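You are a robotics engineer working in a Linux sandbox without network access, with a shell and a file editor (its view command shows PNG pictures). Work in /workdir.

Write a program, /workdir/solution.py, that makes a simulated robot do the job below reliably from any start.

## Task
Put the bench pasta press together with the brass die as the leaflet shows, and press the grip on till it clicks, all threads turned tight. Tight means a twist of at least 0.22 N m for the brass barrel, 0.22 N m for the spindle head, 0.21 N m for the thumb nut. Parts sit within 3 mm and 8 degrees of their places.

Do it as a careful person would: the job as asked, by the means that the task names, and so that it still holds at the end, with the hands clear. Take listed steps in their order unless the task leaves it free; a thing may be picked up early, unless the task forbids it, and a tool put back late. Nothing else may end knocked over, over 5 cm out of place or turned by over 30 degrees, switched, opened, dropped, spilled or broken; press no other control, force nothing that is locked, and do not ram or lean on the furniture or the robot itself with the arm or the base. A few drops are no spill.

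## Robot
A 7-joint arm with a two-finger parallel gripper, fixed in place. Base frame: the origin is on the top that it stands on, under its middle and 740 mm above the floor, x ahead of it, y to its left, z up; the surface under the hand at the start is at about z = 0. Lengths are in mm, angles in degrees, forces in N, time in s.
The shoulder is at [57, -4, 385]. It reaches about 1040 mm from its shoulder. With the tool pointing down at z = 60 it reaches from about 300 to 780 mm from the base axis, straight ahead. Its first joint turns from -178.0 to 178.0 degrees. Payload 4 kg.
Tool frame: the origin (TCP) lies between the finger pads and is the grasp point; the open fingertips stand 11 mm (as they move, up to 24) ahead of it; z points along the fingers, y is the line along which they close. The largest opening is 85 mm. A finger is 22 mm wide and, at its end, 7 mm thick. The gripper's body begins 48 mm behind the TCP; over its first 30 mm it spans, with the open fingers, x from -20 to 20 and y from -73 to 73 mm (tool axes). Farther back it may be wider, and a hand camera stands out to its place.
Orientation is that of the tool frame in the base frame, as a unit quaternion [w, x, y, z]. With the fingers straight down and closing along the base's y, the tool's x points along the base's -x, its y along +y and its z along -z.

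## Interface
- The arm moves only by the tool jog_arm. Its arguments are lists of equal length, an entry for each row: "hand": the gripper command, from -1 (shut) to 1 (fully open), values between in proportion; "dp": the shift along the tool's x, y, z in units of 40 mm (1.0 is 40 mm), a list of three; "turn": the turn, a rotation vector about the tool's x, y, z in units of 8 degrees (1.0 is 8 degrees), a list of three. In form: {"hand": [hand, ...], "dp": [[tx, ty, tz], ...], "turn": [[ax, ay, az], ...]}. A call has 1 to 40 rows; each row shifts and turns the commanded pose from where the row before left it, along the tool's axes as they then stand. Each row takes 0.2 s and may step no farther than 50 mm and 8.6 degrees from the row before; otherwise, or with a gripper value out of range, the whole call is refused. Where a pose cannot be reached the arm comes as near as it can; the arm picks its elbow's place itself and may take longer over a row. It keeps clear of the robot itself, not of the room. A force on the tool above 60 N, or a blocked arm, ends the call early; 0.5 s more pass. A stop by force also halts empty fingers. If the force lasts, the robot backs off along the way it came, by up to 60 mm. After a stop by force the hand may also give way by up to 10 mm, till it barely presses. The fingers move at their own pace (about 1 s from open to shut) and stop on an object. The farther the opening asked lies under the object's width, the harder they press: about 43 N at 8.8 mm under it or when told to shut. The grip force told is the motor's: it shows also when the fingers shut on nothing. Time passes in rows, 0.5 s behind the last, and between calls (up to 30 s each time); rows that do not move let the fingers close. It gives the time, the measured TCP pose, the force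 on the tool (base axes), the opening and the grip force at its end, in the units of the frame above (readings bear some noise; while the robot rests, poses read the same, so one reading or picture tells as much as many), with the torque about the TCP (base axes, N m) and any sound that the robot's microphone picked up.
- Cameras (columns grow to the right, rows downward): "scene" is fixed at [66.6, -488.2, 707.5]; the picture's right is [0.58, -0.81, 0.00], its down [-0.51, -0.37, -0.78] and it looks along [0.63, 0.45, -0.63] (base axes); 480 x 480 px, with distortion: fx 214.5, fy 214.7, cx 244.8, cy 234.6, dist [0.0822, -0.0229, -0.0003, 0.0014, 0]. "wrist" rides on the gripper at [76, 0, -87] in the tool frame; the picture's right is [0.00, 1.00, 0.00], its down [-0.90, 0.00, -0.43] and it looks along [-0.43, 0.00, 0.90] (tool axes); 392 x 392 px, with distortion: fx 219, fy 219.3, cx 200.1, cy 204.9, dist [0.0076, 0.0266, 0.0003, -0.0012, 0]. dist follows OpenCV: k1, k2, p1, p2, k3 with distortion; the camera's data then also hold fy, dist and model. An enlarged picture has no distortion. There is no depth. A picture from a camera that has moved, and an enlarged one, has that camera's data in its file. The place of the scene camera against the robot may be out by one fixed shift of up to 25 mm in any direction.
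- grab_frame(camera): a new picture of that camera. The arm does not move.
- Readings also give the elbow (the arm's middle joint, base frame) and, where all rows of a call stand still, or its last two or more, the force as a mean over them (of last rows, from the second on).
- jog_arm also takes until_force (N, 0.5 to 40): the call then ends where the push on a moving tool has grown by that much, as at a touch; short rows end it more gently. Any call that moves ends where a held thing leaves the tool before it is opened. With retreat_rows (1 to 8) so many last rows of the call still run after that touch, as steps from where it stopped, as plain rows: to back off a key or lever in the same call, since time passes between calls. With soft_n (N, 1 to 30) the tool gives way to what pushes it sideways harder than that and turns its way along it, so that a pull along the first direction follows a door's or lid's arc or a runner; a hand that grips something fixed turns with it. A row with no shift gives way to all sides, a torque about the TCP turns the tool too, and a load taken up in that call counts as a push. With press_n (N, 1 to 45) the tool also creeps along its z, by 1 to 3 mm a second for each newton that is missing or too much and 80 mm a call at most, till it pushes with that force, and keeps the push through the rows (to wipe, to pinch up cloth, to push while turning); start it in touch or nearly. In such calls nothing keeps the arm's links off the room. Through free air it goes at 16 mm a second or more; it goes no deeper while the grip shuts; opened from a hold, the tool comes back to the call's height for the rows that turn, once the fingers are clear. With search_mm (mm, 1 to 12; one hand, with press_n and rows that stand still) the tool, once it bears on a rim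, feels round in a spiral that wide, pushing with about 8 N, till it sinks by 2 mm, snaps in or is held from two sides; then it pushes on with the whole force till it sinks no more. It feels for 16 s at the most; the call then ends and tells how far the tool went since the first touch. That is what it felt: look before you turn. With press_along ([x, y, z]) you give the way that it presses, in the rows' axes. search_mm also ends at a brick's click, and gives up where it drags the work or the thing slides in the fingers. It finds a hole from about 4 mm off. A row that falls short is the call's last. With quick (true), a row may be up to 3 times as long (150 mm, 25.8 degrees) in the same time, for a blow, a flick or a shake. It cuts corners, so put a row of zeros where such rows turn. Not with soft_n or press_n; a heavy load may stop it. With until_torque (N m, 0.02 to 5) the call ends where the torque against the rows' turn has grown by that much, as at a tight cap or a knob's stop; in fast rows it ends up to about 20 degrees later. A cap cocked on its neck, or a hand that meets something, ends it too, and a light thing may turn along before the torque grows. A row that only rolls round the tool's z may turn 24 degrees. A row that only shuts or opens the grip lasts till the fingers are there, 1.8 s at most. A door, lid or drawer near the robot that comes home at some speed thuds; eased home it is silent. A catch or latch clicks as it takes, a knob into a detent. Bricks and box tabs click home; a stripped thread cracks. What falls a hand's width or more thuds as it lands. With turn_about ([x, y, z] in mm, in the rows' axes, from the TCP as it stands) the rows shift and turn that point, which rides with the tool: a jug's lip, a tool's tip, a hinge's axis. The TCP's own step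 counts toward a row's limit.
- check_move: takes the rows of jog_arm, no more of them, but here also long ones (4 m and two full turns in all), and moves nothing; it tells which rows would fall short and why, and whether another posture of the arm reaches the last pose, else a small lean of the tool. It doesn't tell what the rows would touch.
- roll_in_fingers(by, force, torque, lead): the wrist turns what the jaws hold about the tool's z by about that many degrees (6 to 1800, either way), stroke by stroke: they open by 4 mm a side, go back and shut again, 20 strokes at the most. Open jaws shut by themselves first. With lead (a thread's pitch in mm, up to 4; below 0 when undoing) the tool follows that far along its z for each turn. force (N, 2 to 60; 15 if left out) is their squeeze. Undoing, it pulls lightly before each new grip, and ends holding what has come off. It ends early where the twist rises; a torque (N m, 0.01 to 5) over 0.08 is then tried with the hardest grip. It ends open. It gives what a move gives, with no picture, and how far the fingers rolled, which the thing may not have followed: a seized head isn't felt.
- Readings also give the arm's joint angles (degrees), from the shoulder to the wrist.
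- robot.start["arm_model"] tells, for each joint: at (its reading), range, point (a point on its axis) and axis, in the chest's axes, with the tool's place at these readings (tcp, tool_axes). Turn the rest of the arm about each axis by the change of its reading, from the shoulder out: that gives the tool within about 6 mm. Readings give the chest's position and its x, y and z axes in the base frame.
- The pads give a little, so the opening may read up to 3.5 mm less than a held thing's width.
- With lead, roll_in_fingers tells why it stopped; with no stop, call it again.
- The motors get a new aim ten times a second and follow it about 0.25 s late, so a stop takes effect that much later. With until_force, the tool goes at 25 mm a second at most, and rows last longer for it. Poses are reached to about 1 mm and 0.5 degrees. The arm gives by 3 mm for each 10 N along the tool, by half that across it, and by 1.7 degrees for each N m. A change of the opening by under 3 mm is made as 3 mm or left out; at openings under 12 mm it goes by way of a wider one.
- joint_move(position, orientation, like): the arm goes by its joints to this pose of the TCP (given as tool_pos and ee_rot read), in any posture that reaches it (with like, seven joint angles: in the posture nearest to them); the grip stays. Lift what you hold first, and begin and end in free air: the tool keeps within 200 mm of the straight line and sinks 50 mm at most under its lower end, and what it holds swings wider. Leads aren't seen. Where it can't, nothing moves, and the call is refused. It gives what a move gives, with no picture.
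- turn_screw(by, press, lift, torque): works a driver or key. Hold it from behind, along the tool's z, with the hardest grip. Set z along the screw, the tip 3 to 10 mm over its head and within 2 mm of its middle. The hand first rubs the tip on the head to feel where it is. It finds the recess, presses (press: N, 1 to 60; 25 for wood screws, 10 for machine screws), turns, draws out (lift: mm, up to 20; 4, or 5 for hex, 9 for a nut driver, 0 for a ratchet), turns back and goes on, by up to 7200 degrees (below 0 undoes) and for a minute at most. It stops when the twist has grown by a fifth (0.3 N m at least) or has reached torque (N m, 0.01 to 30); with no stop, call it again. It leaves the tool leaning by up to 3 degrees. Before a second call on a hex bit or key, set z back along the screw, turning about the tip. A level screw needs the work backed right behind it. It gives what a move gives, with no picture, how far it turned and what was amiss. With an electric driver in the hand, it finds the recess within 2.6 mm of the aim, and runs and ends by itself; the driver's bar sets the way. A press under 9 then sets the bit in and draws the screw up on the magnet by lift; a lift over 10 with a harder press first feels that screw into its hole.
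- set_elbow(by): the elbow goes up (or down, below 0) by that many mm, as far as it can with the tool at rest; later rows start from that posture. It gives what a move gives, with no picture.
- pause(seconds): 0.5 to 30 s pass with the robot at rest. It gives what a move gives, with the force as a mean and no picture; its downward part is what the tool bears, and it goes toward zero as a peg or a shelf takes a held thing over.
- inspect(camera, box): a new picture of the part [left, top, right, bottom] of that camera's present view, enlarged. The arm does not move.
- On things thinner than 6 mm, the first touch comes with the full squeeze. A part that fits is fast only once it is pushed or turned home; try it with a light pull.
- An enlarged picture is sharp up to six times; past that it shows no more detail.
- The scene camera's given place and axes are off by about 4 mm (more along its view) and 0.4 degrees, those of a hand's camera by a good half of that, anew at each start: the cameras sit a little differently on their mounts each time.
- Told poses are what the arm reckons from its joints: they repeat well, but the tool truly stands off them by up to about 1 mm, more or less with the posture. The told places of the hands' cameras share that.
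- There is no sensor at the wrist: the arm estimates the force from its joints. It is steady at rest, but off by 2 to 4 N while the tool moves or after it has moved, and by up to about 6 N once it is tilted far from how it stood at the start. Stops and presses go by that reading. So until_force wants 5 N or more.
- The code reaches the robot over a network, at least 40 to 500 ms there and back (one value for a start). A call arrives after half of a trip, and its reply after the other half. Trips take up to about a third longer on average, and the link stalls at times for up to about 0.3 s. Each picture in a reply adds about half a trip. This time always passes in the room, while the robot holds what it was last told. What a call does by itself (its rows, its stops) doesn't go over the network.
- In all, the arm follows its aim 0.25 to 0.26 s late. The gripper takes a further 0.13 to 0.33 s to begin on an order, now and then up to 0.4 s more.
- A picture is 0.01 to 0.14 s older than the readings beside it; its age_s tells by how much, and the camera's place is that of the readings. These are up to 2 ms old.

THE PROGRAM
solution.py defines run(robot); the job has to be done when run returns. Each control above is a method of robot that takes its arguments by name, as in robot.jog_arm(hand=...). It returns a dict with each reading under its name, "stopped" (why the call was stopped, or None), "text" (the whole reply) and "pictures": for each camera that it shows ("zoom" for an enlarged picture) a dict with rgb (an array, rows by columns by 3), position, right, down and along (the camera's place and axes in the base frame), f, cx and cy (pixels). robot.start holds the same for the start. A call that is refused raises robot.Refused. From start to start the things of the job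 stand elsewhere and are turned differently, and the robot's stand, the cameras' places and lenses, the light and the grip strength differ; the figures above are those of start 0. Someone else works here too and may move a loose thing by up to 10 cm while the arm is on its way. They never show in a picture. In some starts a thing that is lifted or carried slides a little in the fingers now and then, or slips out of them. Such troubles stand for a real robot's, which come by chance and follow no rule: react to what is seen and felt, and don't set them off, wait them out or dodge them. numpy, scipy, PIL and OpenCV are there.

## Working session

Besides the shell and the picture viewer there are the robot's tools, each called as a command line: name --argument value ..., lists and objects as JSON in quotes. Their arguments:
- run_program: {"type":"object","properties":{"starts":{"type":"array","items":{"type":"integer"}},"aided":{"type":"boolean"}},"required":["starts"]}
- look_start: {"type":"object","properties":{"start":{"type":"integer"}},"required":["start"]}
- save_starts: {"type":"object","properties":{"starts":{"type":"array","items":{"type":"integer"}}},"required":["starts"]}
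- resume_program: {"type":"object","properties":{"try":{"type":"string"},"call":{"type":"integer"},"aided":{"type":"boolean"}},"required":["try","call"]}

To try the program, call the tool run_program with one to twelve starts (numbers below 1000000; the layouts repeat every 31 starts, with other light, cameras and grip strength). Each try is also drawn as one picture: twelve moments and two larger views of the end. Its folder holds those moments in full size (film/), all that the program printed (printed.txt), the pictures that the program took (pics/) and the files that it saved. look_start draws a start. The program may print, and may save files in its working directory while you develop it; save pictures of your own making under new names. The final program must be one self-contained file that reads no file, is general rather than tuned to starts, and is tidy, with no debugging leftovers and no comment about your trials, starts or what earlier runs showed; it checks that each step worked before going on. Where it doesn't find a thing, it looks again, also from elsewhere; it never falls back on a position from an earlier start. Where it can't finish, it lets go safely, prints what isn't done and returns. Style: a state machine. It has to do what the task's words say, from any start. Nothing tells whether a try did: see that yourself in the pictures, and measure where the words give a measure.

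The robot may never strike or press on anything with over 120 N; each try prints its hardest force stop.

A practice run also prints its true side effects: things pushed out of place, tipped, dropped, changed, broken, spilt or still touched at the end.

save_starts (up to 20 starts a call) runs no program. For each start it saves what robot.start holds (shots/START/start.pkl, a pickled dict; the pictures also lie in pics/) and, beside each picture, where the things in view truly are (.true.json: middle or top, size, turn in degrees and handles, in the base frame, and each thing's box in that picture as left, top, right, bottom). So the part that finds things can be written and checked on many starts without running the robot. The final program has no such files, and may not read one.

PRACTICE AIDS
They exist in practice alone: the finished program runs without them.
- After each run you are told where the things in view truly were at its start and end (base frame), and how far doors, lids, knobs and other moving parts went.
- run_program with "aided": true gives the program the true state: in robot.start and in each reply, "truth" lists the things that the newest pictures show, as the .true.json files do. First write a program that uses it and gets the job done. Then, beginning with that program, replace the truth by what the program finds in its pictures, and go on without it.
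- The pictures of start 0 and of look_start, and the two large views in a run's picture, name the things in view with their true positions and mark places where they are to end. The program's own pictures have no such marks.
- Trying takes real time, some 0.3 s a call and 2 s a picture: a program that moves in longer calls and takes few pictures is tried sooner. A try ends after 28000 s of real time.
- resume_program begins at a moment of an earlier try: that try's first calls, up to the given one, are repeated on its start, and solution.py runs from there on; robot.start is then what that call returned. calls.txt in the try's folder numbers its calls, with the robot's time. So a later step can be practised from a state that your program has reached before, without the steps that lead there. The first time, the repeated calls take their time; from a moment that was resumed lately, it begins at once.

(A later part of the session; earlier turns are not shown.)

```bash
cd /workdir; cat src/70_job.py
```

```text
# ---------------------------------------------------------------- moving, looking and handling

HOVER = 12.0
STROKE = 170.0


class Worker:
    """The arm at the bench: what the states of the job do with it."""

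    def __init__(self, robot):
        self.arm, self.bench = Arm(robot), Bench()
        self.model = self.arm.model
        self.held, self.held_width = None, 0.0

    # ---- moving

    def router(self):
        return Router(self.model, self.bench.things(), round(self.arm.opening), self.held)

    def try_travel(self, postures, costs):
        """Goes to the cheapest of some postures to which a way is free; gives its index, or None."""
        router = self.router()
        for k in np.argsort(costs)[:8]:
            for _ in range(3):
                stops = np.isfinite(costs[k]) and router.route(self.arm.joints, postures[k])
                if not stops:
                    break
                if self.arm.follow(stops):
                    return k
        return None

    def travel(self, postures, costs):
        index = self.try_travel(postures, costs)
        if index is None:
            self.clear_away()
            raise Setback("there is no free way for the arm")
        return index

    def go_near(self, tool, posture):
        """Goes to a tool pose in a posture like the given one, or else in any; tells whether it found a way."""
        alike, good = self.model.polish(posture[None], tool[None, :3, 3], tool[None, :3, :3], 6)
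        q = np.vstack([alike[good], self.model.postures(tool)[0]])
        costs = np.where(arm_room(self.model, q, self.bench.things()) > 5, np.abs(q - posture).max(1), np.inf)
        return self.try_travel(q, costs) is not None

    def go_above(self, point, wrist):
        """Goes with the tool pointing down to a point, with the last joint at a given angle."""
        q, _ = self.model.postures(pose(point, axes_from(-Z, point)))
        costs = self.model.strain(q)
        q[:, 6] = wrist
        self.travel(q, costs)

    def clear_away(self, far=60.0, **options):
        """Moves the hand, with what it holds, in a straight line into the freest space above or behind it."""
        router, tool = self.router(), self.arm.aim
        ways = [Z, -tool[:3, 2], *(unit(heading(side) + Z * rise) for rise in (2, 0.6, 0.15) for side in range(0, 360, 30))]
        lines = np.array([[pose(way * s) @ tool for s in np.linspace(0, far, 9)[1:]] for way in ways])
        rooms = np.minimum(router.tool_room(lines.reshape(-1, 4, 4)), 12).reshape(len(ways), -1)
        q, good = self.model.polish(np.tile(self.arm.joints, (len(ways), 1)), lines[:, -1, :3, 3], lines[:, -1, :3, :3], 6)
        good &= (self.model.margin(q).min(1) > 2) & (arm_room(self.model, q, router.things) > 5)
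        merits = rooms.min(1) + rooms.mean(1) + 12 * np.array(ways)[:, 2] + 8 * np.minimum(rooms.min(1) + 2, 0) + 100 * good
        return self.arm.glide(lines[np.argmax(merits), -1], 60, **options)

    def back_out(self, opening):
        """Opens the fingers and draws them straight back."""
        self.arm.set_opening(opening)
        self.held = None
        self.arm.glide(self.arm.aim @ pose(-Z * STAND_OFF))

    def lower(self):
        """Lowers the held part straight down till it touches, and lets go of it."""
        self.arm.glide(pose(-Z * self.arm.aim[2, 3]) @ self.arm.aim, 25, until_force=6)
        self.back_out(self.held_width + 16)

    # ---- looking

    def look_at(self, subject, distance, slant, earlier=()):
        """Goes where the camera has a clear sight of a thing, from another side than in the earlier views."""
        tools, misses = viewpoints(subject.middle, distance, slant)
        eyes = tools[:, :3, :3] @ CAMERA_PLACE + tools[:, :3, 3]
        for view in earlier:
            misses += 3 * (unit(eyes - subject.middle) @ unit(view.eye - subject.middle) > 0.92)
        router = self.router()
        free = np.flatnonzero(router.tool_room(tools) > router.ROOM)
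        q, index = self.model.postures(tools[free], (0, -25, 25))
        index = free[index]
        marks = carry(subject.pose, subject.shape.corners[::len(subject.shape.corners) // 25 + 1])
        hiders = self.bench.hiders(subject.shape)
        hidden = cache(lambda eye: 1 - in_sight(marks, np.array(eye), hiders, 6).mean())
        costs = misses[index] + self.model.effort(q, self.arm.joints) + [5 * hidden(tuple(eye)) for eye in eyes[index].round()]
        costs[np.minimum(arm_room(self.model, q, router.things), self_room(self.model, q)) < router.ROOM] = np.inf
        self.travel(q, costs)

    def picture_of(self, thing):
        return self.arm.picture(thing.middle, 1.1 * thing.shape.radius + 12)

    def sweep(self, found, centre=None, radius=np.inf):
        """Looks closely at what could be loose things in the camera's view; `found` has the evidence for those seen so far."""
        bench, view = self.bench, self.arm.picture()
        shapes = [shape for shape in LIES if shape not in bench.mounted]
        known = lambda: [bench.loose[shape] for shape in found if shape in bench.loose]
        points = [point for point in likely_parts(view, bench.standing() + known())
                  if bench.on_table(point) and (centre is None or math.dist(point[:2], centre[:2]) < radius)]
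        for point in points[:14]:
            if view.shows(view.project(point[None]), view.cover(known(), 3))[0]:
                close = self.arm.picture(point, 85)
                close.blocked |= close.cover(bench.standing(), 4)
                thing, result = recognise(close, point, shapes, bench.upset) or (None, None)
                if centre is not None: note('spot',close,[thing or Thing(NUT,pose(point))],result or Fit(None,None))  #D
                log('spot',close.n,point,thing and (thing.shape.name,thing.middle,round(result.score,2),round(result.evidence)))  #D
                if thing and result.evidence > found.get(thing.shape, 0):
                    found[thing.shape] = result.evidence
                    bench.note(thing)
        return view

    def sight_stack(self, view, point, things):
        """The shift that takes a point on some mounted things to where the view shows it; none if the held part hides them."""
        hiders = self.bench.hiders(*(thing.shape for thing in things)) + ([self.in_hand] if self.held else [])
        result = fit(things, [view], pose(point), [2, 2, 0.3, 0, 0, 0], 2, hiders)
        note('stack',view,things,result,result.motion[:3,3])  #D
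        if self.held and (result.length < 150 or result.score < 0.35):
            return np.zeros(3)
        if result.score < 0.3:
            raise Setback(f"the {things[-1].shape.name} doesn't show where it should be")
        return result.motion[:3, 3] * [1, 1, 0]

    def sight_square(self, views):
        """Measures how the spindle head is turned, from its square."""
        head, tries = self.bench.mounted[HEAD], []
        head = head.moved(pose(self.sight_stack(views[-1], carry(head.pose, SQUARE.middle), [head])))
        for yaw in range(0, 90, 10):
            square = Thing(SQUARE, pose(head.place, turn(Z, yaw)))
            result = fit([square], views, pose(square.middle), [0.4, 0.4, 0.4, 0, 0, 5], 0.7, [head])
            tries.append((result.score, bearing(square.moved(result.motion).pose[:3, 0])))
        log('square',np.round(np.array(tries)*[100,1]).astype(int).tolist(),'stand',round(bearing(self.bench.stand.pose[:3,0]),1))  #D
        self.bench.mounted[HEAD].pose[:3, :3] = turn(Z, max(tries)[1])

    # ---- handling

    @property
    def in_hand(self):
        return self.held.moved(self.arm.tool)

    @property
    def hold(self):
        return Hold(inverse(self.held.pose), self.held_width)

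    def holding(self):
        return -4.5 < self.arm.opening - self.held_width < 3

    def measure_held(self, view=None):
        """Measures how the held part sits in the fingers."""
        if not self.holding():
            raise Setback(f"the {self.held.shape.name} has left the fingers")
        tool, part = self.arm.tool, self.in_hand
        view, pads = view or self.picture_of(part), tool @ pose(Z * (fingertip(self.held_width) - 8))
        seen, result = measure_between_pads(part, view, pads, self.bench.hiders())
        note('held',view,[seen],result,measure_between_pads.tries,np.array(gap(pads, seen.pose @ inverse(part.pose) @ pads)),seen.place)  #D
        if result.score > 0.35:
            self.held = seen.moved(inverse(tool))
        elif result.length > 4 * part.shape.radius:
            raise Setback(f"the {part.shape.name} doesn't show in the fingers")

    def bring_over(self, goal_sets, rise):
        """Brings the held part to a height over the best of some poses; gives the Reach for that pose, or None."""
        planner = Planner(self.model, self.bench.things())
        for goals in goal_sets:
            reach = planner.set_down(self.hold, goals, self.arm.joints)
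            if reach and self.go_near(pose(Z * rise) @ reach.tool, reach.posture):
                return reach
        return None

    def surround(self, part):
        """Puts the open fingers round a threaded part from above, with the wrist wound back for a stroke; gives their pose."""
        arm, hold = self.arm, STEP_OF[part.shape].thread.hold
        arm.set_opening(hold.width + 16)
        tools = np.array([part.pose @ hold.spun(angle).tool for angle in range(0, 360, 30)])
        q, index = self.model.postures(pose(Z * (part.shape.height + 55 - hold.tool[2, 3])) @ tools)
        grasp = tools[index[self.travel(q, self.model.strain(q) + np.abs(q[:, 6] - STROKE / 2) / 30)]]
        grasp = pose(self.sight_stack(self.picture_of(part), part.middle, [part])) @ grasp
        if arm.glide(grasp, 25, until_force=12):
            raise Setback(f"the fingers met something on their way round the {part.shape.name}")
        return grasp

    def screw(self, part):
        """Turns a threaded part till the twist has stopped two strokes in a row; tells whether it did."""
        arm, step = self.arm, STEP_OF[part.shape]
        thread = step.thread
        grasp = self.surround(part)
        posture, lowest, stops = arm.joints, step.home + thread.hold.tool[2, 3], 0
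        for _ in range(math.ceil((step.rest - step.home) / thread.lead * 360 / STROKE) + 8):
            stops = stops + 1 if arm.stroke(STROKE, lead=thread.lead, torque=thread.torque) else 0
            if stops == 2:
                break
            grasp[2, 3] = np.clip(arm.tool[2, 3], lowest, max(lowest, grasp[2, 3]))
            arm.rewind(grasp, posture)
        arm.glide(pose(Z * (part.shape.height + 55 - thread.hold.tool[2, 3])) @ arm.aim)
        return stops == 2


# ---------------------------------------------------------------- the job

class State(Enum):
    FIND_STAND = auto()
    CALIBRATE = auto()
    SURVEY = auto()
    LOCATE = auto()
    TAKE = auto()
    NUDGE = auto()
    PARK = auto()
    MOUNT = auto()
    CHECK = auto()
    FASTEN = auto()
    PRESS = auto()
    RECOVER = auto()
    FINISH = auto()
    GIVE_UP = auto()
    DONE = auto()


class Job(Worker):
    """The state machine: each state has a method of its name that does the work and gives the next state."""

    PATIENCE = 14

    def __init__(self, robot):
        super().__init__(robot)
        self.calibrated = False
        self.checked = True
        self.secured = set()
        self.failed_grasps, self.failed_holds = [], []
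        self.last_seen = None
        self.setbacks, self.trouble = Counter(), ""

    def run(self):
        state = State.FIND_STAND
        while state is not State.DONE:
            log('=====',state.name,len(self.bench.mounted),'t',self.arm.reading['t'],'call',COUNT[0]); checkpoint(self,state)  #D
            try:
                state = getattr(self, state.name.lower())()
            except Setback as setback:
                log('SETBACK',setback); print(round(self.arm.reading['t']),COUNT[0],state.name,setback)  #D
                state = self.detour(State.RECOVER, str(setback))

    @property
    def detours(self):
        """How often the present step has not gone the straight way."""
        return self.setbacks[len(self.secured)]

    def detour(self, state, trouble):
        """Takes down a trouble; gives the state that deals with it, unless the present step has had too many."""
        self.trouble = trouble
        self.setbacks[len(self.secured)] += 1
        return state if self.detours <= self.PATIENCE else State.GIVE_UP

    @property
    def step(self):
        """The step whose part goes on next."""
        return STEPS[len(self.bench.mounted)]

    def next_task(self):
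        """The state that carries the job on from how things stand."""
        if STAND not in self.bench.fixtures:
            return State.FIND_STAND
        if not self.calibrated:
            return State.CALIBRATE
        top = self.bench.stack[-1].shape
        if top is not STAND and not self.checked:
            return State.CHECK
        if top is not STAND and top not in self.secured:
            return State.PRESS if top is GRIP else State.FASTEN
        if top is GRIP:
            return State.FINISH
        return State.LOCATE if self.step.shape in self.bench.loose else State.SURVEY

    def presume_mounted(self, part_pose=None):
        """Counts the next part as let go on the press, which has yet to be checked."""
        step = self.step
        height = step.rest if step.thread or step.shape is GRIP else step.home
        seat = self.bench.seats(step.shape, height)[0][0]
        self.bench.loose.pop(step.shape, None)
        self.bench.mounted[step.shape] = Thing(step.shape, seat if part_pose is None else pose(seat[:3, 3], part_pose[:3, :3]))
        self.checked = False

    def find_stand(self):
        """Looks for the stand from where the hand is, then all round from higher up, then from either side."""
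        start = self.arm.tool[:3, 3] * [1, 1, 0]
        stations = [(turn(Z, side) @ start + Z * 450, wrist) for side in (0, -35, 35) for wrist in (90, -30, -150)]
        for station in [None, *stations]:
            if station:
                self.go_above(*station)
            for point in likely_stands(self.arm.picture()):
                stand = recognise_stand(self.arm.picture(point, 170), point)
                if stand:
                    self.bench.set_stand(stand)
                    return State.CALIBRATE
        raise Setback("the stand is nowhere to be seen")

    def calibrate(self):
        """Measures the stand, and with it how the camera sits on the hand, from five sides."""
        stand, side, views = self.bench.stand, np.copysign(1, self.arm.joints[6]), []
        for height, wrist in ((470, 135), (470, -15), (170, -15), (170, -135), (170, 105)):
            self.go_above(stand.place + Z * height, side * wrist)
            views.append(self.arm.picture(stand.place + Z * 95, 55 if height < 200 else 70))
        result = fit([stand], views, pose(stand.place + Z * 90), [8, 8, 0, 0, 0, 3], 5, camera_slack=(3, 0.4))
< truncated lines 306-351 >
...      if shape not in found:
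            del bench.loose[shape]
            raise Setback(f"the {shape.name} is no longer where it was")
        part = bench.loose[shape]
        if REST not in bench.fixtures or shape is CRANK:
            rest = recognise_rest(arm.picture(part.middle, 140), part.middle, bench.hiders(REST))
            bench.fixtures.update({REST: rest} if rest else {})
            if rest: note('rest',SEEN[-1],[rest],Fit(None,None),rest.middle)  #D
        views = [self.picture_of(part)]
        self.look_at(part, 200, 35, views)
        views.append(self.picture_of(part))
        part, result = refine(part, views, bench.hiders(shape, REST))
        for v in views: note('refine',v,[part],result,part.middle,round(angle_between(part.axis,Z)))  #D
        if result.score < 0.36:
            raise Setback(f"the {shape.name} doesn't show in the same place from both sides")
        bench.loose[shape] = part
        return State.TAKE

    def plan_transfer(self, part):
        """How to take a part, and the state to follow: it is laid better first if it can't be mounted well as it lies."""
        bench, shape = self.bench, part.shape
        planner, seats = Planner(self.model, bench.things(shape)), bench.seats(shape, self.step.rest)
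        holds = [hold.doubted(self.failed_holds) for hold in holds_on(shape)]
        options = [(State.MOUNT, holds, seats[0], 6.5 + self.detours)]
        options += [(State.MOUNT, holds, goals, 6.5 + self.detours) for goals in seats[1:] if self.detours > 3]
        options += [(State.PARK, carrying_holds_on(shape), goals, np.inf) for goals in bench.parking(part)]
        options += [(State.MOUNT, holds, goals, np.inf) for goals in seats]
        for then, holds, goals, dearest in options:
            transfer = planner.transfer(part, holds, goals, self.arm.joints, self.failed_grasps)
            if transfer and transfer.cost < dearest:
                return transfer, then
        return None, State.NUDGE

    def take(self):
        """Takes the next part and lifts it clear."""
        arm, bench, shape = self.arm, self.bench, self.step.shape
        part = bench.loose[shape]
        if shape is not CRANK and abs(part.axis[2]) < 0.9:
            part = Thing(shape, pose(part.place, axes_from(part.axis, Z)))
        transfer, then = self.plan_transfer(part)
        if transfer is None:
            return then
        hold, reach = transfer.hold, transfer.take
        log('plan',then.name,round(transfer.cost,1),'w',hold.width,'open',reach.opening,'lean',round(angle_between(reach.tool[:3,2],-Z)),'pitch',round(angle_between(hold.tool[:3,2],-Z)),hold.tool[:3,3],round(hold.cost,1),round(hold.sway,1))  #D
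        arm.set_opening(reach.opening)
        if not self.go_near(reach.tool @ pose(-Z * STAND_OFF), reach.posture):
            self.failed_grasps.append(reach.tool)
            raise Setback(f"there is no free way to the {shape.name}")
        grasp = self.confirm_place(part) @ reach.tool
        arm.glide(grasp @ pose(-Z * STAND_OFF * 0.7))
        arm.glide(grasp, 25, until_force=10)
        self.held_width = hold.width
        if gap(arm.tool, grasp)[0] < 3.5:
            arm.set_opening(hold.width - 12)
        if not self.holding():
            self.failed_grasps.append(grasp)
            self.back_out(reach.opening)
            raise Setback(f"the fingers did not get hold of the {shape.name}")
        self.held = Thing(shape, inverse(hold.tool))
        del bench.loose[shape]
        if self.clear_away(70, until_force=18) and self.holding():
            raise Setback(f"the {shape.name} did not come away")
        self.measure_held()
        return then

    def confirm_place(self, part):
        """Looks at a part once more before the fingers go in; gives the small motion that it is off by."""
        view, hiders = self.picture_of(part), self.bench.hiders(part.shape, REST)
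        result = fit([part], [view], pose(part.middle), [1.5, 1.5, 1, 0, 0, 2], 3, hiders)
        other, other_fit = recognise(view, part.middle, [part.shape], self.bench.upset) or (part, result)
        note('confirm',view,[part.moved(result.motion)],result,carry(result.motion,part.middle)-part.middle,other.middle-part.middle,round(other_fit.score,2))  #D
        moved = math.dist(other.middle, part.middle) > 5 and other_fit.evidence > 1.2 * result.evidence
        if moved or result.score < 0.42 or math.dist(carry(result.motion, part.middle), part.middle) > 5:
            raise Setback(f"the {part.shape.name} has been moved")
        return pose(-Z * result.motion[2, 3]) @ result.motion

    def nudge(self):
        """Pushes a part that can't be taken where it lies a little way into the open."""
        arm, bench, shape = self.arm, self.bench, self.step.shape
        part = bench.loose[shape]
        push = Planner(self.model, bench.things(shape)).push(part, arm.joints)
        log('push',push and (round(push.cost,1),push.shift,round(angle_between(push.tool[:3,2],-Z))))  #D
        arm.set_opening(0)
        if not (push and self.go_near(push.tool @ pose(-Z * STAND_OFF), push.posture)):
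            raise Setback(f"the {shape.name} can't be reached")
        if not arm.glide(push.tool, 25, until_force=8):
            arm.glide(pose(push.shift) @ push.tool, 18, until_force=12)
        bench.loose[shape] = part.moved(pose((arm.tool - push.tool)[:3, 3] * [0.8, 0.8, 0]))
        bench.upset.add(shape)
        self.clear_away()
        arm.set_opening(WIDEST)
        return self.detour(State.LOCATE, f"the {shape.name} can't be reached")

    def park(self):
        """Lays the held part on a free piece of the table; at worst just as it hangs in the fingers."""
        arm, bench, shape = self.arm, self.bench, self.held.shape
        low = max(carry(self.held.pose, shape.corners)[:, 2].max(), fingertip(self.held_width) + 5)
        spot = bench.free_spot(self.in_hand) + Z * low
        hanging = np.array([pose(spot, turn(Z, yaw) @ DOWN) @ self.held.pose for yaw in range(0, 360, 30)])
        reach = self.bring_over([*bench.parking(self.in_hand), hanging], 45)
        if reach is None:
            self.clear_away()
            raise Setback(f"the {shape.name} can't be set down as it is held")
        goal = reach.tool @ self.held.pose
        with suppress(Setback):
            self.measure_held()
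        if self.holding() and not arm.glide(pose(Z * 12) @ goal @ self.hold.tool, 25, until_force=10):
            arm.glide(pose(-Z * 4.5) @ goal @ self.hold.tool, 12, until_force=6)
        if not self.holding():
            raise Setback(f"the {shape.name} has left the fingers")
        bench.loose[shape] = Thing(shape, pose(-Z * 2.5) @ goal)
        bench.upset.add(shape)
        self.back_out(reach.opening)
        return self.detour(State.LOCATE, f"the {shape.name} can't be taken so that it goes on")

    def mount(self):
        """Sets the held part on the press; it is let go only when it has gone all the way on."""
        arm, bench, step = self.arm, self.bench, self.step
        rise = step.entry + HOVER - step.rest
        reach = self.bring_over(bench.seats(step.shape, step.rest), rise)
        if reach is None:
            self.failed_holds.append(self.hold)
            return State.PARK
        seat = reach.tool @ self.held.pose
        mouth = seat[:3, 3] + Z * (step.entry - step.rest)
        below = [bench.mounted[CRANK]] if step.shape is GRIP else bench.stack[-2:]
        for _ in range(3):
            view = arm.picture(mouth + Z * (HOVER / 2 + step.shape.height / 4), max(45, 1.3 * step.shape.radius))
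            self.measure_held(view)
            goal = pose(self.sight_stack(view, mouth, below)) @ seat @ self.hold.tool
            far, wide = gap(arm.tool @ self.held.pose, pose(Z * rise) @ goal @ self.held.pose)
            log('off',round(far,1),round(wide,1))  #D
            if far < 3 and wide < 2.5:
                break
            arm.glide(pose(Z * rise) @ goal, 25, until_force=12)
        arm.heard = ""
        stopped = arm.glide(pose(Z * (rise - HOVER + 4)) @ goal, 25, until_force=10)
        if not stopped:
            arm.glide(pose(-Z * (0 if step.slides_home else 3)) @ goal, 12, until_force=8)
        log('depth',self.in_hand.place[2]-step.rest)  #D
        if self.holding() and self.in_hand.place[2] > step.rest + 2.3:
            arm.jog(np.zeros((4, 6)), press_n=11, search_mm=3, press_along=(-arm.tool[2, :3]).tolist())
            log('depth after search',self.in_hand.place[2]-step.rest)  #D
            if step.slides_home and self.in_hand.place[2] < step.entry - 10:
                arm.glide(pose(Z * (step.rest - self.in_hand.place[2])) @ arm.aim, 25, until_force=8)
        self.measure_held()
        if self.in_hand.place[2] > step.rest + (10 if step.slides_home else 3.2):
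            arm.glide(pose(Z * (step.entry + HOVER - self.in_hand.place[2])) @ arm.aim, 30)
            raise Setback(f"the {step.shape.name} did not go on")
        self.presume_mounted(seat)
        self.back_out(reach.opening)
        return State.CHECK

    def check(self):
        """Looks whether the top part of the press sits in its place."""
        bench, views = self.bench, []
        part = bench.stack[-1]
        shape, step = part.shape, STEP_OF[part.shape]
        for _ in range(3):
            self.look_at(part, 170, 10 if shape is PISTON else 35, views)
            views.append(self.picture_of(part))
            seen, result = measure_mounted(part, views, bench.hiders(shape))
            off, lean = seen.place - part.place, angle_between(seen.axis, Z)
            note('check',views[-1],[seen],result,off,round(lean,1),round(wrap(bearing(seen.pose[:3,0])-bearing(part.pose[:3,0])),1))  #D
            shown = result.score > (0.35 if shape is PISTON else 0.5) and seen.place[2] > step.home - 3.5
            if shown and np.hypot(*off[:2]) < 3 and off[2] < 2.5 and lean < 11:
                if shape is HEAD and HEAD in self.secured:
                    self.sight_square([self.arm.picture(carry(part.pose, SQUARE.middle), 22)])
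                if shape is CRANK:
                    part.pose[:3, :3] = seen.pose[:3, :3]
                if shape is NUT and NUT in self.secured:
                    self.sight_crank()
                if step.thread is None and shape is not GRIP:
                    self.secured.add(shape)
                self.checked, self.last_seen = True, None
                self.failed_grasps, self.failed_holds = [], []
                return self.next_task()
        del bench.mounted[shape]
        self.secured.discard(shape)
        bench.upset.add(shape)
        if shown and result.score > 0.5:
            bench.loose[shape], self.checked = seen, True
            return self.detour(State.TAKE, f"the {shape.name} does not sit right")
        self.last_seen = part.middle
        raise Setback(f"the {shape.name} is not on the press")

    def sight_crank(self):
        """Measures which way the crank points now that the nut holds it level."""
        crank = self.bench.mounted[CRANK]
        crank.pose[:3, :3] = axes_from(Z, crank.pose[:3, 0])
        view = self.picture_of(crank)
        result = fit([crank], [view], crank.pose, [1, 1, 0.5, 0, 0, 6], 5, self.bench.hiders(CRANK))
        crank.pose[:3, :3] = result.motion[:3, :3] @ crank.pose[:3, :3]
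        note('crank',view,[crank],result,round(wrap(bearing(crank.pose[:3,0])-bearing(self.bench.stand.pose[:3,0])),1))  #D

    def fasten(self):
        """Screws the top part tight."""
        part = self.bench.stack[-1]
        self.checked = False
        if not self.screw(part):
            raise Setback(f"the {part.shape.name} did not come tight")
        part.pose[2, 3] = STEP_OF[part.shape].home
        self.secured.add(part.shape)
        return State.CHECK

    def press(self):
        """Presses the grip on with the shut fingers till it clicks, then makes sure that the threads are still tight."""
        arm, grip = self.arm, self.bench.mounted[GRIP]
        clicked = lambda: "snap" in arm.heard or "click" in arm.heard
        self.checked = False
        if not clicked():
            arm.set_opening(0)
            touch = grip.place + Z * (GRIP.height + fingertip(0))
            q, _ = self.model.postures([pose(touch + Z * 30, turn(Z, side) @ DOWN) for side in range(0, 360, 30)])
            self.travel(q, self.model.effort(q, arm.joints))
            above = pose(touch + self.sight_stack(self.picture_of(grip), grip.middle, [grip]) + Z * 8, arm.aim[:3, :3])
            arm.glide(above)
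            if not arm.glide(pose(-Z * 18) @ above, 10, until_force=6):
                raise Setback("the fingers did not meet the grip")
            for push in (12, 20, 28, 36, 45):
                if not clicked():
                    arm.jog(np.zeros((6, 6)), press_n=push)
            if not clicked():
                arm.glide(pose(-Z * 2.5) @ arm.aim, 5)
            arm.glide(pose(Z * 30) @ above, 40)
            if not clicked():
                raise Setback("the grip did not click")
        grip.pose[2, 3] = STEP_OF[GRIP].home
        if not self.screw(self.bench.mounted[NUT]):
            raise Setback("the threads did not come tight again")
        self.secured.add(GRIP)
        return State.CHECK

    def recover(self):
        """Finds out whether the hand still holds its part, and gets it clear of things."""
        arm = self.arm
        arm.call("pause", seconds=2)
        if self.held and not self.holding():
            part, self.held = self.in_hand, None
            self.bench.upset.add(part.shape)
            self.last_seen, self.checked = part.middle, False
            seat = self.bench.seats(part.shape, 0)[0][0]
            if math.dist(part.place[:2], seat[:2, 3]) < 15 and part.place[2] > 80:
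                self.presume_mounted()
            arm.set_opening(self.held_width + 11)
        if self.router().tool_room(arm.tool[None])[0] < (8 if self.held else 20):
            self.clear_away()
        if self.held and self.detours % 3 and self.held_width > 10:
            return State.MOUNT
        if self.held:
            self.failed_holds.append(self.hold)
            return State.PARK
        return self.next_task()

    def finish(self):
        self.clear_away()
        print("The press is together: its threads are tight and the grip has clicked on.")
        return State.DONE

    def give_up(self):
        """Lays down what the hand holds, gets clear, and tells what is not done."""
        trouble = self.trouble
        for lay_down in (self.park, self.park, self.lower):
            with suppress(Setback):
                if self.held and self.holding():
                    lay_down()
        with suppress(Setback):
            self.clear_away()
        missing = [step.shape.name for step in STEPS if step.shape not in self.secured]
        print(f"Not done: {', '.join(missing)}; {trouble}.")
        return State.DONE


def run(robot):
    Job(robot).run()
```

```bash
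cd /workdir; ls data/b037/037_start145 data/b037/037_start145/dbg | head -150 | tr '\n' ' '; cat dev/dm.py; cat dev/off.py; cat src/55_debug.py
```

```text
data/b037/037_start145: calls.txt dbg film.png log.txt printed.txt  data/b037/037_start145/dbg: 000_ck_FIND_STAND.pkl 002_ck_CALIBRATE.pkl 012_cal.jpg 012_cal.pkl 012_ck_SURVEY.pkl 014_leaflet.jpg 014_leaflet.pkl 028_ck_LOCATE.pkl 031_spot.jpg 031_spot.pkl 033_refine.jpg 033_refine.pkl 035_ck_TAKE.pkl 035_refine.jpg 035_refine.pkl 040_confirm.jpg 040_confirm.pkl 045_ck_MOUNT.pkl 045_held.jpg 045_held.pkl 049_held.jpg 049_held.pkl 049_stack.jpg 049_stack.pkl 052_held.jpg 052_held.pkl 054_ck_CHECK.pkl 057_check.jpg 057_check.pkl 057_ck_LOCATE.pkl 060_spot.jpg 060_spot.pkl 061_rest.jpg 061_rest.pkl 062_refine.jpg 062_refine.pkl 064_ck_TAKE.pkl 064_refine.jpg 064_refine.pkl 068_confirm.jpg 068_confirm.pkl 073_ck_MOUNT.pkl 073_held.jpg 073_held.pkl 078_held.jpg 078_held.pkl 078_stack.jpg 078_stack.pkl 081_held.jpg 081_held.pkl 083_ck_CHECK.pkl 086_check.jpg 086_check.pkl 086_ck_FASTEN.pkl 090_stack.jpg 090_stack.pkl 123_ck_CHECK.pkl 127_check.jpg 127_check.pkl 127_ck_LOCATE.pkl 132_spot.jpg 132_spot.pkl 133_spot.jpg 133_spot.pkl 134_refine.jpg 134_refine.pkl 136_ck_TAKE.pkl 136_refine.jpg 136_refine.pkl 139_confirm.jpg 139_confirm.pkl 144_ck_MOUNT.pkl 144_held.jpg 144_held.pkl 148_held.jpg 148_held.pkl 148_stack.jpg 148_stack.pkl 151_held.jpg 151_held.pkl 153_ck_CHECK.pkl 155_check.jpg 155_check.pkl 155_ck_LOCATE.pkl 159_spot.jpg 159_spot.pkl 160_refine.jpg 160_refine.pkl 163_ck_TAKE.pkl 163_refine.jpg 163_refine.pkl 168_confirm.jpg 168_confirm.pkl 173_ck_PARK.pkl 173_held.jpg 173_held.pkl 175_held.jpg 175_held.pkl 179_ck_LOCATE.pkl 182_spot.jpg 182_spot.pkl 183_spot.jpg 183_spot.pkl 184_ck_RECOVER.pkl 184_spot.jpg 184_spot.pkl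 185_ck_SURVEY.pkl 188_spot.jpg 188_spot.pkl 189_spot.jpg 189_spot.pkl 190_spot.jpg 190_spot.pkl 191_ck_LOCATE.pkl 191_spot.jpg 191_spot.pkl 194_spot.jpg 194_spot.pkl 195_spot.jpg 195_spot.pkl 196_ck_RECOVER.pkl 196_spot.jpg 196_spot.pkl 197_ck_SURVEY.pkl 200_spot.jpg 200_spot.pkl 201_spot.jpg 201_spot.pkl 202_spot.jpg 202_spot.pkl 203_ck_LOCATE.pkl 203_spot.jpg 203_spot.pkl 206_spot.jpg 206_spot.pkl 207_spot.jpg 207_spot.pkl 208_ck_RECOVER.pkl 208_spot.jpg 208_spot.pkl 209_ck_SURVEY.pkl 212_spot.jpg import sys,glob,cv2,numpy as np
# dm.py RUN COLS SIZE n1 n2 ... -> tmp/m.png
run=glob.glob(f'/workdir/runs/{sys.argv[1]}*')+glob.glob(f'/workdir/data/r{sys.argv[1]}*'); cols,size=int(sys.argv[2]),int(sys.argv[3]); ims=[]
for n in sys.argv[4:]:
    r=run[0]
    if ':' in n: a,n=n.split(':'); r=glob.glob(f'/workdir/runs/{a}*')[0]
    k,_,tag=n.partition('_')
    f=sorted(glob.glob(f'{r}/dbg/{int(k):03d}_{tag}*.jpg')) or glob.glob(f'{r}/pics/{int(k):03d}_*.png')
    ims.append(cv2.resize(cv2.imread(f[0]),(size,size),interpolation=cv2.INTER_AREA))
while len(ims)%cols: ims.append(ims[0]*0)
cv2.imwrite('/workdir/tmp/m.png',np.vstack([np.hstack(ims[i:i+cols]) for i in range(0,len(ims),cols)]))
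import sys,glob,pickle,time; sys.path[:0]=['/workdir','/workdir/dev']
import lib
from lib import *
lib.log=lambda *a:None
np.set_printoptions(precision=1,suppress=True,linewidth=200)
SH={s.name:s for s in vars(lib).values() if isinstance(s,Shape)}
def dbg(run): return (glob.glob(f'/workdir/data/b*/{run}/dbg')+glob.glob(f'/workdir/runs/{run}/dbg'))[0]
class Fake:
    Refused=RuntimeError
    def __init__(s,start): s.start=start
def ck(run,n,state='*'):
    d=dbg(run); first=pickle.load(open(d+'/000_ck_FIND_STAND.pkl','rb')); c=pickle.load(open(glob.glob(f'{d}/{n:03d}_ck_{state}.pkl')[0],'rb'))
    j=Job(Fake(first['start'])); a=j.arm; b=j.bench
    for k in ('fixtures','mounted','loose'): setattr(b,k,{SH[s]:Thing(SH[s],p) for s,p in c[k].items()})
    b.upset={SH[s] for s in c['upset']}; j.secured={SH[s] for s in c['secured']}
    j.held=c['held'] and Thing(SH[c['held'][0]],c['held'][1])
    for k,v in c["job"].items(): setattr(j,k,v)
    for k,v in c['arm'].items(): setattr(a,k,v)
    setq(j,c['joints'],a.asked_opening if not j.held else j.held_width); return j
def setq(j,q,opening=None):
    a=j.arm; T=j.model.tools(np.array([q],float))[0]; x,y,z,w=Rot.from_matrix(T[:3,:3]).as_quat()
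    a.reading=dict(a.reading); a.reading.update({'joint angles':list(q),'tool_pos':list(T[:3,3]),'ee_rot':[w,x,y,z]}); a.aim=T
    if opening is not None: a.reading['opening']=opening
def shot(f):
    d=pickle.load(open(f,'rb')); rgb=cv2.imdecode(d['png'],1); v=View(rgb,d['focal'],d['centre'],d['camera']); v.blocked=np.unpackbits(d['blocked'])[:rgb.shape[0]*rgb.shape[1]].reshape(rgb.shape[:2]).copy()
    v.tool=d['tool']; v.opening=d['opening']; d['view']=v
    for k in ('things','world'): d[k]=[Thing(SH[s],p) for s,p in d[k]]
    if d['held']: d['width']=d['held'][2]; d['held']=Thing(SH[d['held'][0]],d['held'][1])
    return d
def draw(v,things,s=1,sp=5,text=None,hiders=()):
    im=(255*(v.rgb[...,::-1]/255.)**.8).astype('u1'); im[v.blocked>0]//=2
    im=cv2.resize(im,None,fx=s,fy=s,interpolation=cv2.INTER_CUBIC)
    if things:
        _,px,_=v.trace(things,sp/v.scale(things[-1].middle),hiders)
        for p in ((px+.5)*s-.5): cv2.circle(im,tuple(np.round(p*8).astype(int).tolist()),6,(0,255,0),-1,cv2.LINE_AA,3)
    if text: cv2.putText(im,text,(3,14),0,.45,(0,255,255),1)
    return im
def sheet(ims,cols,f='/workdir/tmp/m.png'):
    ims=list(ims); ims+=[ims[0]*0]*(-len(ims)%cols); cv2.imwrite(f,np.vstack([np.hstack(ims[k:k+cols]) for k in range(0,len(ims),cols)]))
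import pickle, os  #D
def note(tag,view,things,result,*more):  #D
    log(tag,view.n,things[-1].shape.name,'score',round(result.score,2),'len',round(result.length),*more)  #D
    os.makedirs('dbg',exist_ok=True)  #D
    im=np.ascontiguousarray((255*(view.rgb[...,::-1]/255.)**.8).astype('u1')); im[view.blocked>0]//=2  #D
    _,px,_=view.trace(things,5/view.scale(things[-1].middle))  #D
    for p in px: cv2.circle(im,tuple(np.round(p*8).astype(int).tolist()),5,(0,255,0),-1,cv2.LINE_AA,3)  #D
    cv2.putText(im,f'{view.n} {tag} {result.score:.2f}',(3,14),0,.5,(0,255,255),1); cv2.imwrite(f'dbg/{view.n:03d}_{tag}.jpg',im)  #D
    pickle.dump(dict(png=cv2.imencode('.png',view.rgb)[1],focal=view.focal,centre=view.centre,camera=view.camera,blocked=np.packbits(view.blocked),tool=view.tool,opening=view.opening,things=[(t.shape.name,t.pose) for t in things],world=[(t.shape.name,t.pose) for t in JOB[0].bench.things()],held=JOB[0].held and (JOB[0].held.shape.name,JOB[0].held.pose,JOB[0].held_width)),open(f'dbg/{view.n:03d}_{tag}.pkl','wb'))  #D
JOB=[]  #D
def checkpoint(job,state):  #D
    JOB[:]=[job]; os.makedirs('dbg',exist_ok=True); T=lambda d:{k.name:v.pose for k,v in d.items()}; b=job.bench; a=job.arm  #D
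    pickle.dump(dict(state=state.name,fixtures=T(b.fixtures),mounted=T(b.mounted),loose=T(b.loose),upset=[s.name for s in b.upset],secured=[s.name for s in job.secured],held=job.held and (job.held.shape.name,job.held.pose),job={k:getattr(job,k) for k in ('held_width','calibrated','checked','failed_grasps','last_seen','setbacks')},arm={k:getattr(a,k) for k in ('asked_opening','aim','mount_error','heard')},joints=a.joints,start={k:v for k,v in a.robot.start.items() if k!='pictures'}|{'pictures':{'wrist':a.lens}} if COUNT[0]==0 else None),open(f'dbg/{COUNT[0]:03d}_ck_{state.name}.pkl','wb'))  #D
```

```bash
cd /workdir; sed -n 300,356p src/70_job.py; grep -v '^>>' data/b037/037_start145/log.txt | sed -n '150,230p'; ls runs | tail -15
```

```text
        """Measures the stand, and with it how the camera sits on the hand, from five sides."""
        stand, side, views = self.bench.stand, np.copysign(1, self.arm.joints[6]), []
        for height, wrist in ((470, 135), (470, -15), (170, -15), (170, -135), (170, 105)):
            self.go_above(stand.place + Z * height, side * wrist)
            views.append(self.arm.picture(stand.place + Z * 95, 55 if height < 200 else 70))
        result = fit([stand], views, pose(stand.place + Z * 90), [8, 8, 0, 0, 0, 3], 5, camera_slack=(3, 0.4))
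        note('cal',views[-1],[stand.moved(result.motion)],result,result.camera[:3,3],stand.moved(result.motion).place)  #D
        if result.score < 0.4:
            del self.bench.fixtures[STAND]
            raise Setback("what looked like the stand doesn't measure like it")
        self.arm.mount_error = self.arm.mount_error @ result.camera
        self.bench.set_stand(stand.moved(result.motion))
        self.calibrated = True
        return State.SURVEY

    def survey(self):
        """Looks over the table for the loose things, from more and more places till the next part is found."""
        arm, bench, shape = self.arm, self.bench, self.step.shape
        stand, found = bench.stand, {}
        if self.last_seen is not None:
            self.look_at(Thing(shape, pose(self.last_seen * [1, 1, 0])), 380, 0)
            self.sweep(found, self.last_seen, 300)
        if shape not in found:
            for side in (0, 120, 240):
                q, _ = self.model.postures([pose(stand.place + Z * 470, stand.pose[:3, :3] @ turn(Z, side + 90 + off) @ DOWN)
                                            for off in (-15, 0, 15)])
                self.travel(q, self.model.effort(q, arm.joints))
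                if LEAFLET not in bench.fixtures:
                    bench.fixtures[LEAFLET] = recognise_leaflet([arm.picture()], stand)
                    note('leaflet',SEEN[-1],[bench.fixtures[LEAFLET]],Fit(None,None),bench.fixtures[LEAFLET].middle)  #D
                self.sweep(found)
        for x, y in ((0, -60), (-260, -180), (260, -180), (260, 120), (-260, 120), (0, 150), (-450, 0), (450, 0)):
            if shape not in found:
                bench.upset.add(shape)
                self.look_at(Thing(shape, stand.pose @ pose((x, y, 0))), 380, 25)
                self.sweep(found)
        if shape in found:
            return State.LOCATE
        self.presume_mounted()
        raise Setback(f"the {shape.name} is nowhere on the table")

    def locate(self):
        """Measures the next part and its neighbours where they lie, from above and from one side."""
        arm, bench, shape = self.arm, self.bench, self.step.shape
        part = bench.loose[shape]
        if part.middle[2] > 70:
            self.presume_mounted()
            return State.CHECK
        self.look_at(part, 290, 10)
        found, self.last_seen = {}, part.middle
        self.sweep(found, part.middle, 150)
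        if shape not in found:
            del bench.loose[shape]
            raise Setback(f"the {shape.name} is no longer where it was")
        part = bench.loose[shape]
        if REST not in bench.fixtures or shape is CRANK:
            rest = recognise_rest(arm.picture(part.middle, 140), part.middle, bench.hiders(REST))
spot 224 spindle head score 0.42 len 1144
spot 224 [ 579.7 -213.4   15. ] ('spindle head', array([ 601. , -191.6,   19.2]), 0.42, 19)
spot 225 crank arm score 0.93 len 586
spot 225 [ 661.  -425.9   15. ] ('crank arm', array([ 686.6, -414.1,   14. ]), 0.93, 309)
spot 226 wooden grip score 0.74 len 282
spot 226 [ 457.2 -313.7   15. ] ('wooden grip', array([ 459.7, -309.7,   12.8]), 0.74, 95)
spot 227 thumb nut score 0.91 len 174
spot 227 [ 664.1 -313.5   15. ] ('thumb nut', array([ 663.5, -313.1,    9.5]), 0.91, 89)
===== LOCATE 3 t 457.1 call 227
spot 230 thumb nut score 0.0 len 0
spot 230 [ 577.3 -213.2   15. ] None
spot 231 thumb nut score 0.88 len 173
spot 231 [ 664.  -313.6   15. ] ('thumb nut', array([ 663.4, -313.1,    9.5]), 0.88, 83)
spot 232 thumb nut score 0.0 len 0
spot 232 [ 538.4 -102.4   15. ] None
SETBACK the spindle head is no longer where it was
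===== RECOVER 3 t 461.5 call 232
===== SURVEY 3 t 465.7 call 233
spot 236 spindle head score 0.4 len 1144
spot 236 [ 580.3 -213.7   15. ] ('spindle head', array([ 601.2, -191.3,   19.2]), 0.4, 3)
spot 237 crank arm score 0.92 len 594
spot 237 [ 662.6 -425.3   15. ] ('crank arm', array([ 686.6, -414.1,   14. ]), 0.92, 310)
spot 238 wooden grip score 0.72 len 284
spot 238 [ 455.9 -312.    15. ] ('wooden grip', array([ 459.8, -309.4,   12.8]), 0.72, 90)
spot 239 thumb nut score 0.92 len 176
spot 239 [ 664.2 -313.6   15. ] ('thumb nut', array([ 663.6, -313. ,    9.5]), 0.92, 91)
===== LOCATE 3 t 467.5 call 239
spot 242 thumb nut score 0.0 len 0
spot 242 [ 577.2 -213.1   15. ] None
spot 243 thumb nut score 0.88 len 177
spot 243 [ 663.9 -313.8   15. ] ('thumb nut', array([ 663.5, -313.1,    9.5]), 0.88, 84)
spot 244 thumb nut score 0.0 len 0
spot 244 [ 537.  -102.1   15. ] None
SETBACK the spindle head is no longer where it was
===== RECOVER 3 t 471.8 call 244
===== SURVEY 3 t 476.0 call 245
spot 248 spindle head score 0.39 len 1143
spot 248 [ 579.1 -214.    15. ] ('spindle head', array([ 601.1, -191.8,   19.2]), 0.39, -7)
spot 249 crank arm score 0.91 len 588
spot 249 [ 661.6 -425.9   15. ] ('crank arm', array([ 686.5, -414.7,   14. ]), 0.91, 301)
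spot 250 wooden grip score 0.74 len 281
spot 250 [ 456.4 -314.2   15. ] ('wooden grip', array([ 459.5, -310.1,   12.8]), 0.74, 94)
spot 251 thumb nut score 0.91 len 175
spot 251 [ 663.2 -314.    15. ] ('thumb nut', array([ 663.5, -313.5,    9.5]), 0.91, 89)
spot 254 [235.7  62.1  15. ] ('blue die', array([233.4,  62.6,   9. ]), 0.81, 173)
spot 255 [ 583.3 -216.8   15. ] ('spindle head', array([ 602.7, -190.9,   19.2]), 0.43, 37)
===== LOCATE 3 t 501.8 call 259
spot 262 spindle head score 0.51 len 1029
spot 262 [ 578.3 -215.2   15. ] ('spindle head', array([ 601.2, -191.3,   19.2]), 0.51, 116)
spot 263 thumb nut score 0.87 len 170
spot 263 [ 663.3 -314.1   15. ] ('thumb nut', array([ 663.6, -313. ,    9.5]), 0.87, 80)
spot 264 thumb nut score 0.0 len 0
spot 264 [537.9 -97.3  15. ] None
refine 265 spindle head score 0.72 len 2037 [ 599.7 -192.8   22.9] 116
refine 267 spindle head score 0.72 len 2037 [ 599.7 -192.8   22.9] 116
===== TAKE 3 t 508.9 call 267
plan MOUNT 2.5 w 64.8 open 85.0 lean 46 pitch 70 [0.4 0.  6.6] 1.0 0.2
confirm 270 spindle head score 0.74 len 952 [-0.8 -0.2 -0.8] [0. 0. 0.] 0.74
held 275 spindle head score 0.69 len 655 ([0.68, 0.69, 0.69, 0.69, 0.33], 5) [0.6 0.5] [ 569.7 -222.9  113.1]
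===== MOUNT 3 t 523.8 call 275
held 280 spindle head score 0.82 len 581 ([0.82, 0.81, 0.81, 0.29, 0.33], 5) [1.7 0.5] [488.4 -65.2 197.7]
stack 280 piston score 0.0 len 0 [0. 0. 0.]
off 1.2 1.0
depth -0.5397510909602374
held 283 spindle head score 0.81 len 622 ([0.81, 0.8, 0.8, 0.57, 0.38], 5) [0.2 0.3] [488.1 -63.8 178.7]
===== CHECK 4 t 540.8 call 285
check 287 spindle head score 0.77 len 970 [-0.3  0.6 -0.6] 0.5 0.0
===== FASTEN 4 t 543.0 call 287
stack 292 spindle head score 0.76 len 934 [-0.1 -0.2 -0.3]
===== CHECK 4 t 720.3 call 317
check 320 spindle head score 0.78 len 974 [ 0.4 -0.2 -0.5] 0.5 0.0
stack 321 spindle head score 0.77 len 327 [-0.7  0.4  0. ]
square [[70, 10], [70, 11], [69, 11], [68, 11], [69, 11], [67, 11], [6, 72], [70, 100], [70, 100]] stand -45.4
===== LOCATE 4 t 725.3 call 321
spot 324 crank arm score 0.86 len 603
spot 324 [ 664.5 -426.6   15. ] ('crank arm', array([ 685.8, -414.3,   14. ]), 0.86, 277)
spot 325 thumb nut score 0.9 len 175
spot 325 [ 662.9 -313.1   15. ] ('thumb nut', array([ 662.7, -313. ,    9.5]), 0.9, 87)
rest? [([648.0, -393.0], 0.12, 504), ([673.0, -447.0], 0.11, 417), ([647.0, -430.0], 0.05, 431)]
refine 327 crank arm score 0.76 len 1205 [ 685.7 -414.    14. ] 0
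refine 329 crank arm score 0.76 len 1205 [ 685.7 -414.    14. ] 0
036_start139
036_start140
036_start142
037_start143
037_start144
037_start145
037_start146
037_start147
037_start148
037_start149
037_start150
037_start151
037_start152
037_start153
037_start154
```

```bash
cd /workdir; python - <<'E'
import cv2,numpy as np,glob
d='data/b037/037_start145/dbg/'
fs=['159_spot','175_held','182_spot','188_spot','194_spot','200_spot']+[f.split('/')[-1][:-4] for f in sorted(glob.glob(d+'2[4-9]*_refine.jpg'))[:2]]
print(fs)
ims=[cv2.resize(cv2.imread(d+f+'.jpg'),(392,392)) for f in fs]
while len(ims)%4: ims.append(ims[0]*0)
cv2.imwrite('tmp/m.png',np.vstack([np.hstack(ims[i:i+4]) for i in range(0,len(ims),4)]))
E
```

```text
['159_spot', '175_held', '182_spot', '188_spot', '194_spot', '200_spot', '265_refine', '267_refine']
```

View /workdir/tmp/m.png

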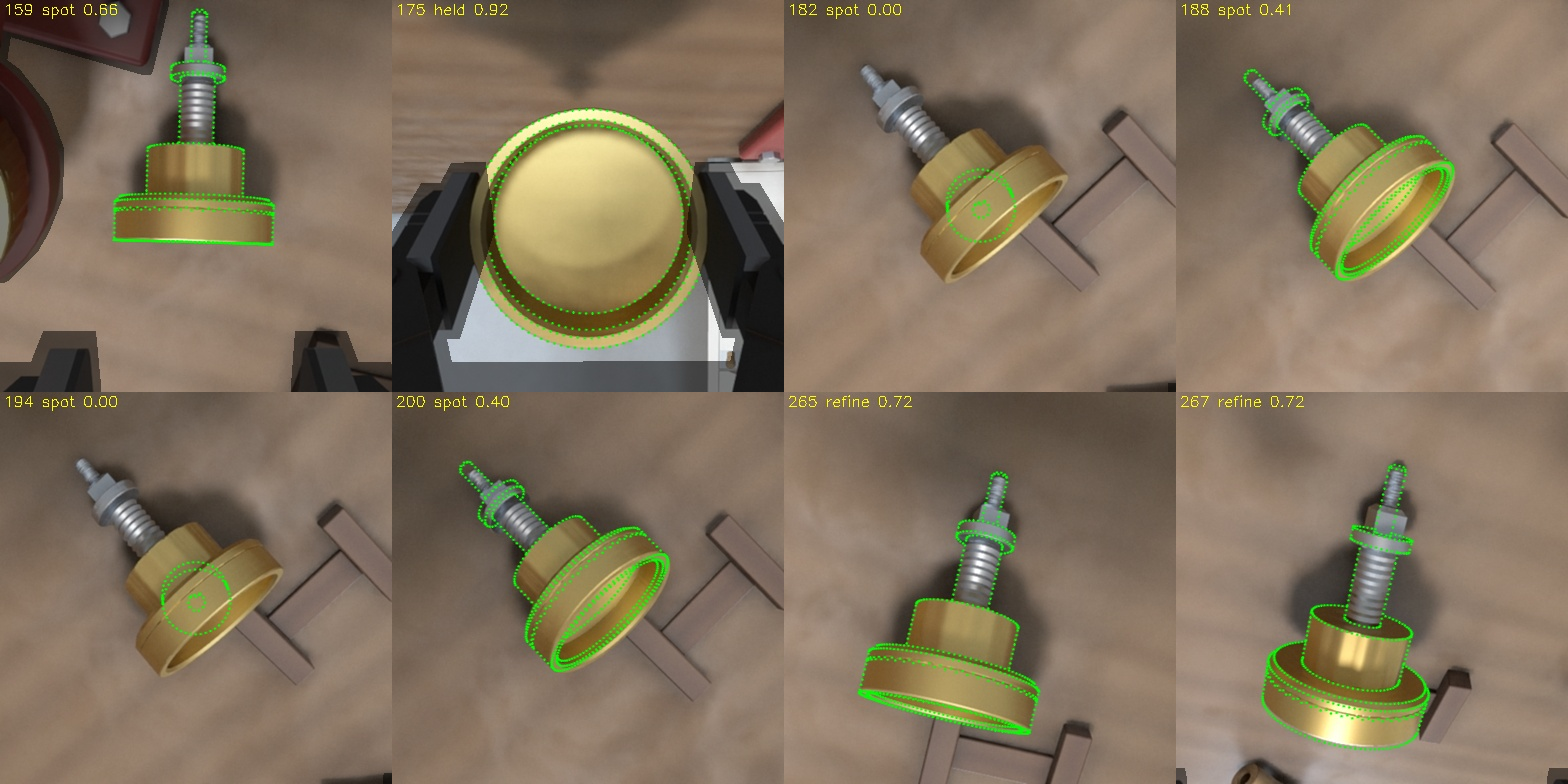

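```bash
cd /workdir; cat src/65_bench.py; grep -h "^rest" data/b03[4-7]/*/log.txt | grep -v '^rest?' | wc -l; python - <<'E'
import cv2,numpy as np,glob
d='data/b037/037_start145/dbg/'
fs=['060_spot','061_rest','062_refine','064_refine']
ims=[cv2.resize(cv2.imread(d+f+'.jpg'),(392,392)) for f in fs]
cv2.imwrite('tmp/m.png',np.hstack(ims))
E
```

```text
# ---------------------------------------------------------------- the steps of the leaflet, and what is on the bench

@dataclass
class Thread:
    """The hold for turning a part, the thread's pitch, and the twist to stop at."""

    hold: Hold
    lead: float
    torque: float


@dataclass
class Step:
    """The heights of a part's underside as it begins to go on, as it is let go, and at home."""

    shape: Shape
    entry: float
    rest: float
    home: float
    thread: Thread = None

    @property
    def slides_home(self):
        return self.rest - self.home > 10


STEPS = [
    Step(DIE, 100, 95.5, 94),
    Step(BARREL, 112, 96, 90, Thread(hold_at(Z * 80, 54.8, 12), 2, 0.42)),
    Step(PISTON, 186, 158, 112),
    Step(HEAD, 186, 179.3, 173.4, Thread(hold_at(Z * 31, 39, 6), 2, 0.42)),
    Step(CRANK, 267, 244.3, 244.3),
    Step(NUT, 267, 259.6, 254.3, Thread(hold_at(Z * 15, 27.6, 6), 1, 0.33)),
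    Step(GRIP, 272.3, 256.3, 254.3)]
STEP_OF = {step.shape: step for step in STEPS}


class Bench:
    """What is known of the things on the bench."""

    def __init__(self):
        self.fixtures = {ROBOT_MOUNT: Thing(ROBOT_MOUNT, np.eye(4))}
        self.mounted = {}
        self.loose = {}
        self.upset = set()

    @property
    def stand(self):
        return self.fixtures[STAND]

    @property
    def stack(self):
        return [self.stand, *self.mounted.values()]

    def set_stand(self, stand):
        self.fixtures.update({STAND: stand, WALLS: Thing(WALLS, stand.pose)})

    def things(self, without=None):
        everything = [*self.fixtures.values(), *self.mounted.values(), *self.loose.values()]
        return [thing for thing in everything if thing.shape is not without]

    def hiders(self, *without):
        """The things that may stand between the camera and some others."""
        return [thing for thing in self.things(WALLS) if thing.shape not in without]

    def standing(self):
        """The tall things that stay where they are."""
        return self.hiders(REST, *self.loose)

    def on_table(self, point):
        x, y, _ = carry(inverse(self.stand.pose), point)
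        return -570 < x < 610 and -400 < y < 400

    def note(self, thing):
        """Takes down where a loose thing is; whatever was thought to be there has gone."""
        self.loose = {shape: other for shape, other in self.loose.items() if np.linalg.norm(other.middle - thing.middle) > 20}
        self.loose[thing.shape] = thing

    def seats(self, shape, height):
        """The poses that a part can have at a height over its place, in sets, the best set first."""
        place = carry(self.mounted[CRANK].pose, X * CRANK_THROW) if shape is GRIP else self.stand.place
        place = place * [1, 1, 0] + Z * height
        if shape is not CRANK:
            return [np.array([pose(place, turn(Z, yaw)) for yaw in range(0, 360, 15)])]
        shown = bearing(self.stand.pose[:3, 0])
        nearest = shown + wrap(bearing(self.mounted[HEAD].pose[:3, 0]) - shown, 90)
        return [np.array([pose(place, turn(Z, nearest + yaw)) for yaw in yaws]) for yaws in ((0,), (90, 180, 270))]

    def free_spot(self, part):
        """A free piece of the table in easy reach where a part could be left."""
        grid = carry(self.stand.pose, np.array([(x, y, 0.0) for x in range(-400, 401, 30) for y in range(-280, 141, 30)]))
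        room = clearance(grid[:, None] + Z * [[10], [90]], 0.0, self.things(part.shape), 150.0)
        awkward = unhandiness(grid) + np.abs(np.linalg.norm(grid, axis=1) - BEST_REACH) / 4
        return grid[np.argmax(room - awkward - np.linalg.norm(grid - part.middle, axis=1) / 15)]

    def parking(self, part):
        """The poses in which a part could be left on the table, in sets, the handiest first.

        The crank may also be left on a slant, from which it sinks flat.
        """
        spot, sets = self.free_spot(part), []
        lies = [lie[:2] for lie in LIES[part.shape]]
        if part.shape is CRANK:
            lies += [(tilt, 0) for tilt in (30, -30, 50, -50, 65, -65)] + [(0, 55), (0, -55)]
        for tilt, roll in sorted(lies, key=lambda lie: abs(lie[0]) + 1.3 * abs(lie[1])):
            spins = range(0, 360, 15) if tilt % 180 and part.shape is not CRANK else [0]
            rests = [resting(part.shape, tilt, roll, 2.5) @ pose(axes=turn(Z, spin)) for spin in spins]
            sets.append(np.array([pose(spot, turn(Z, yaw)) @ rest for yaw in range(0, 360, 15) for rest in rests]))
        return sets


46
```

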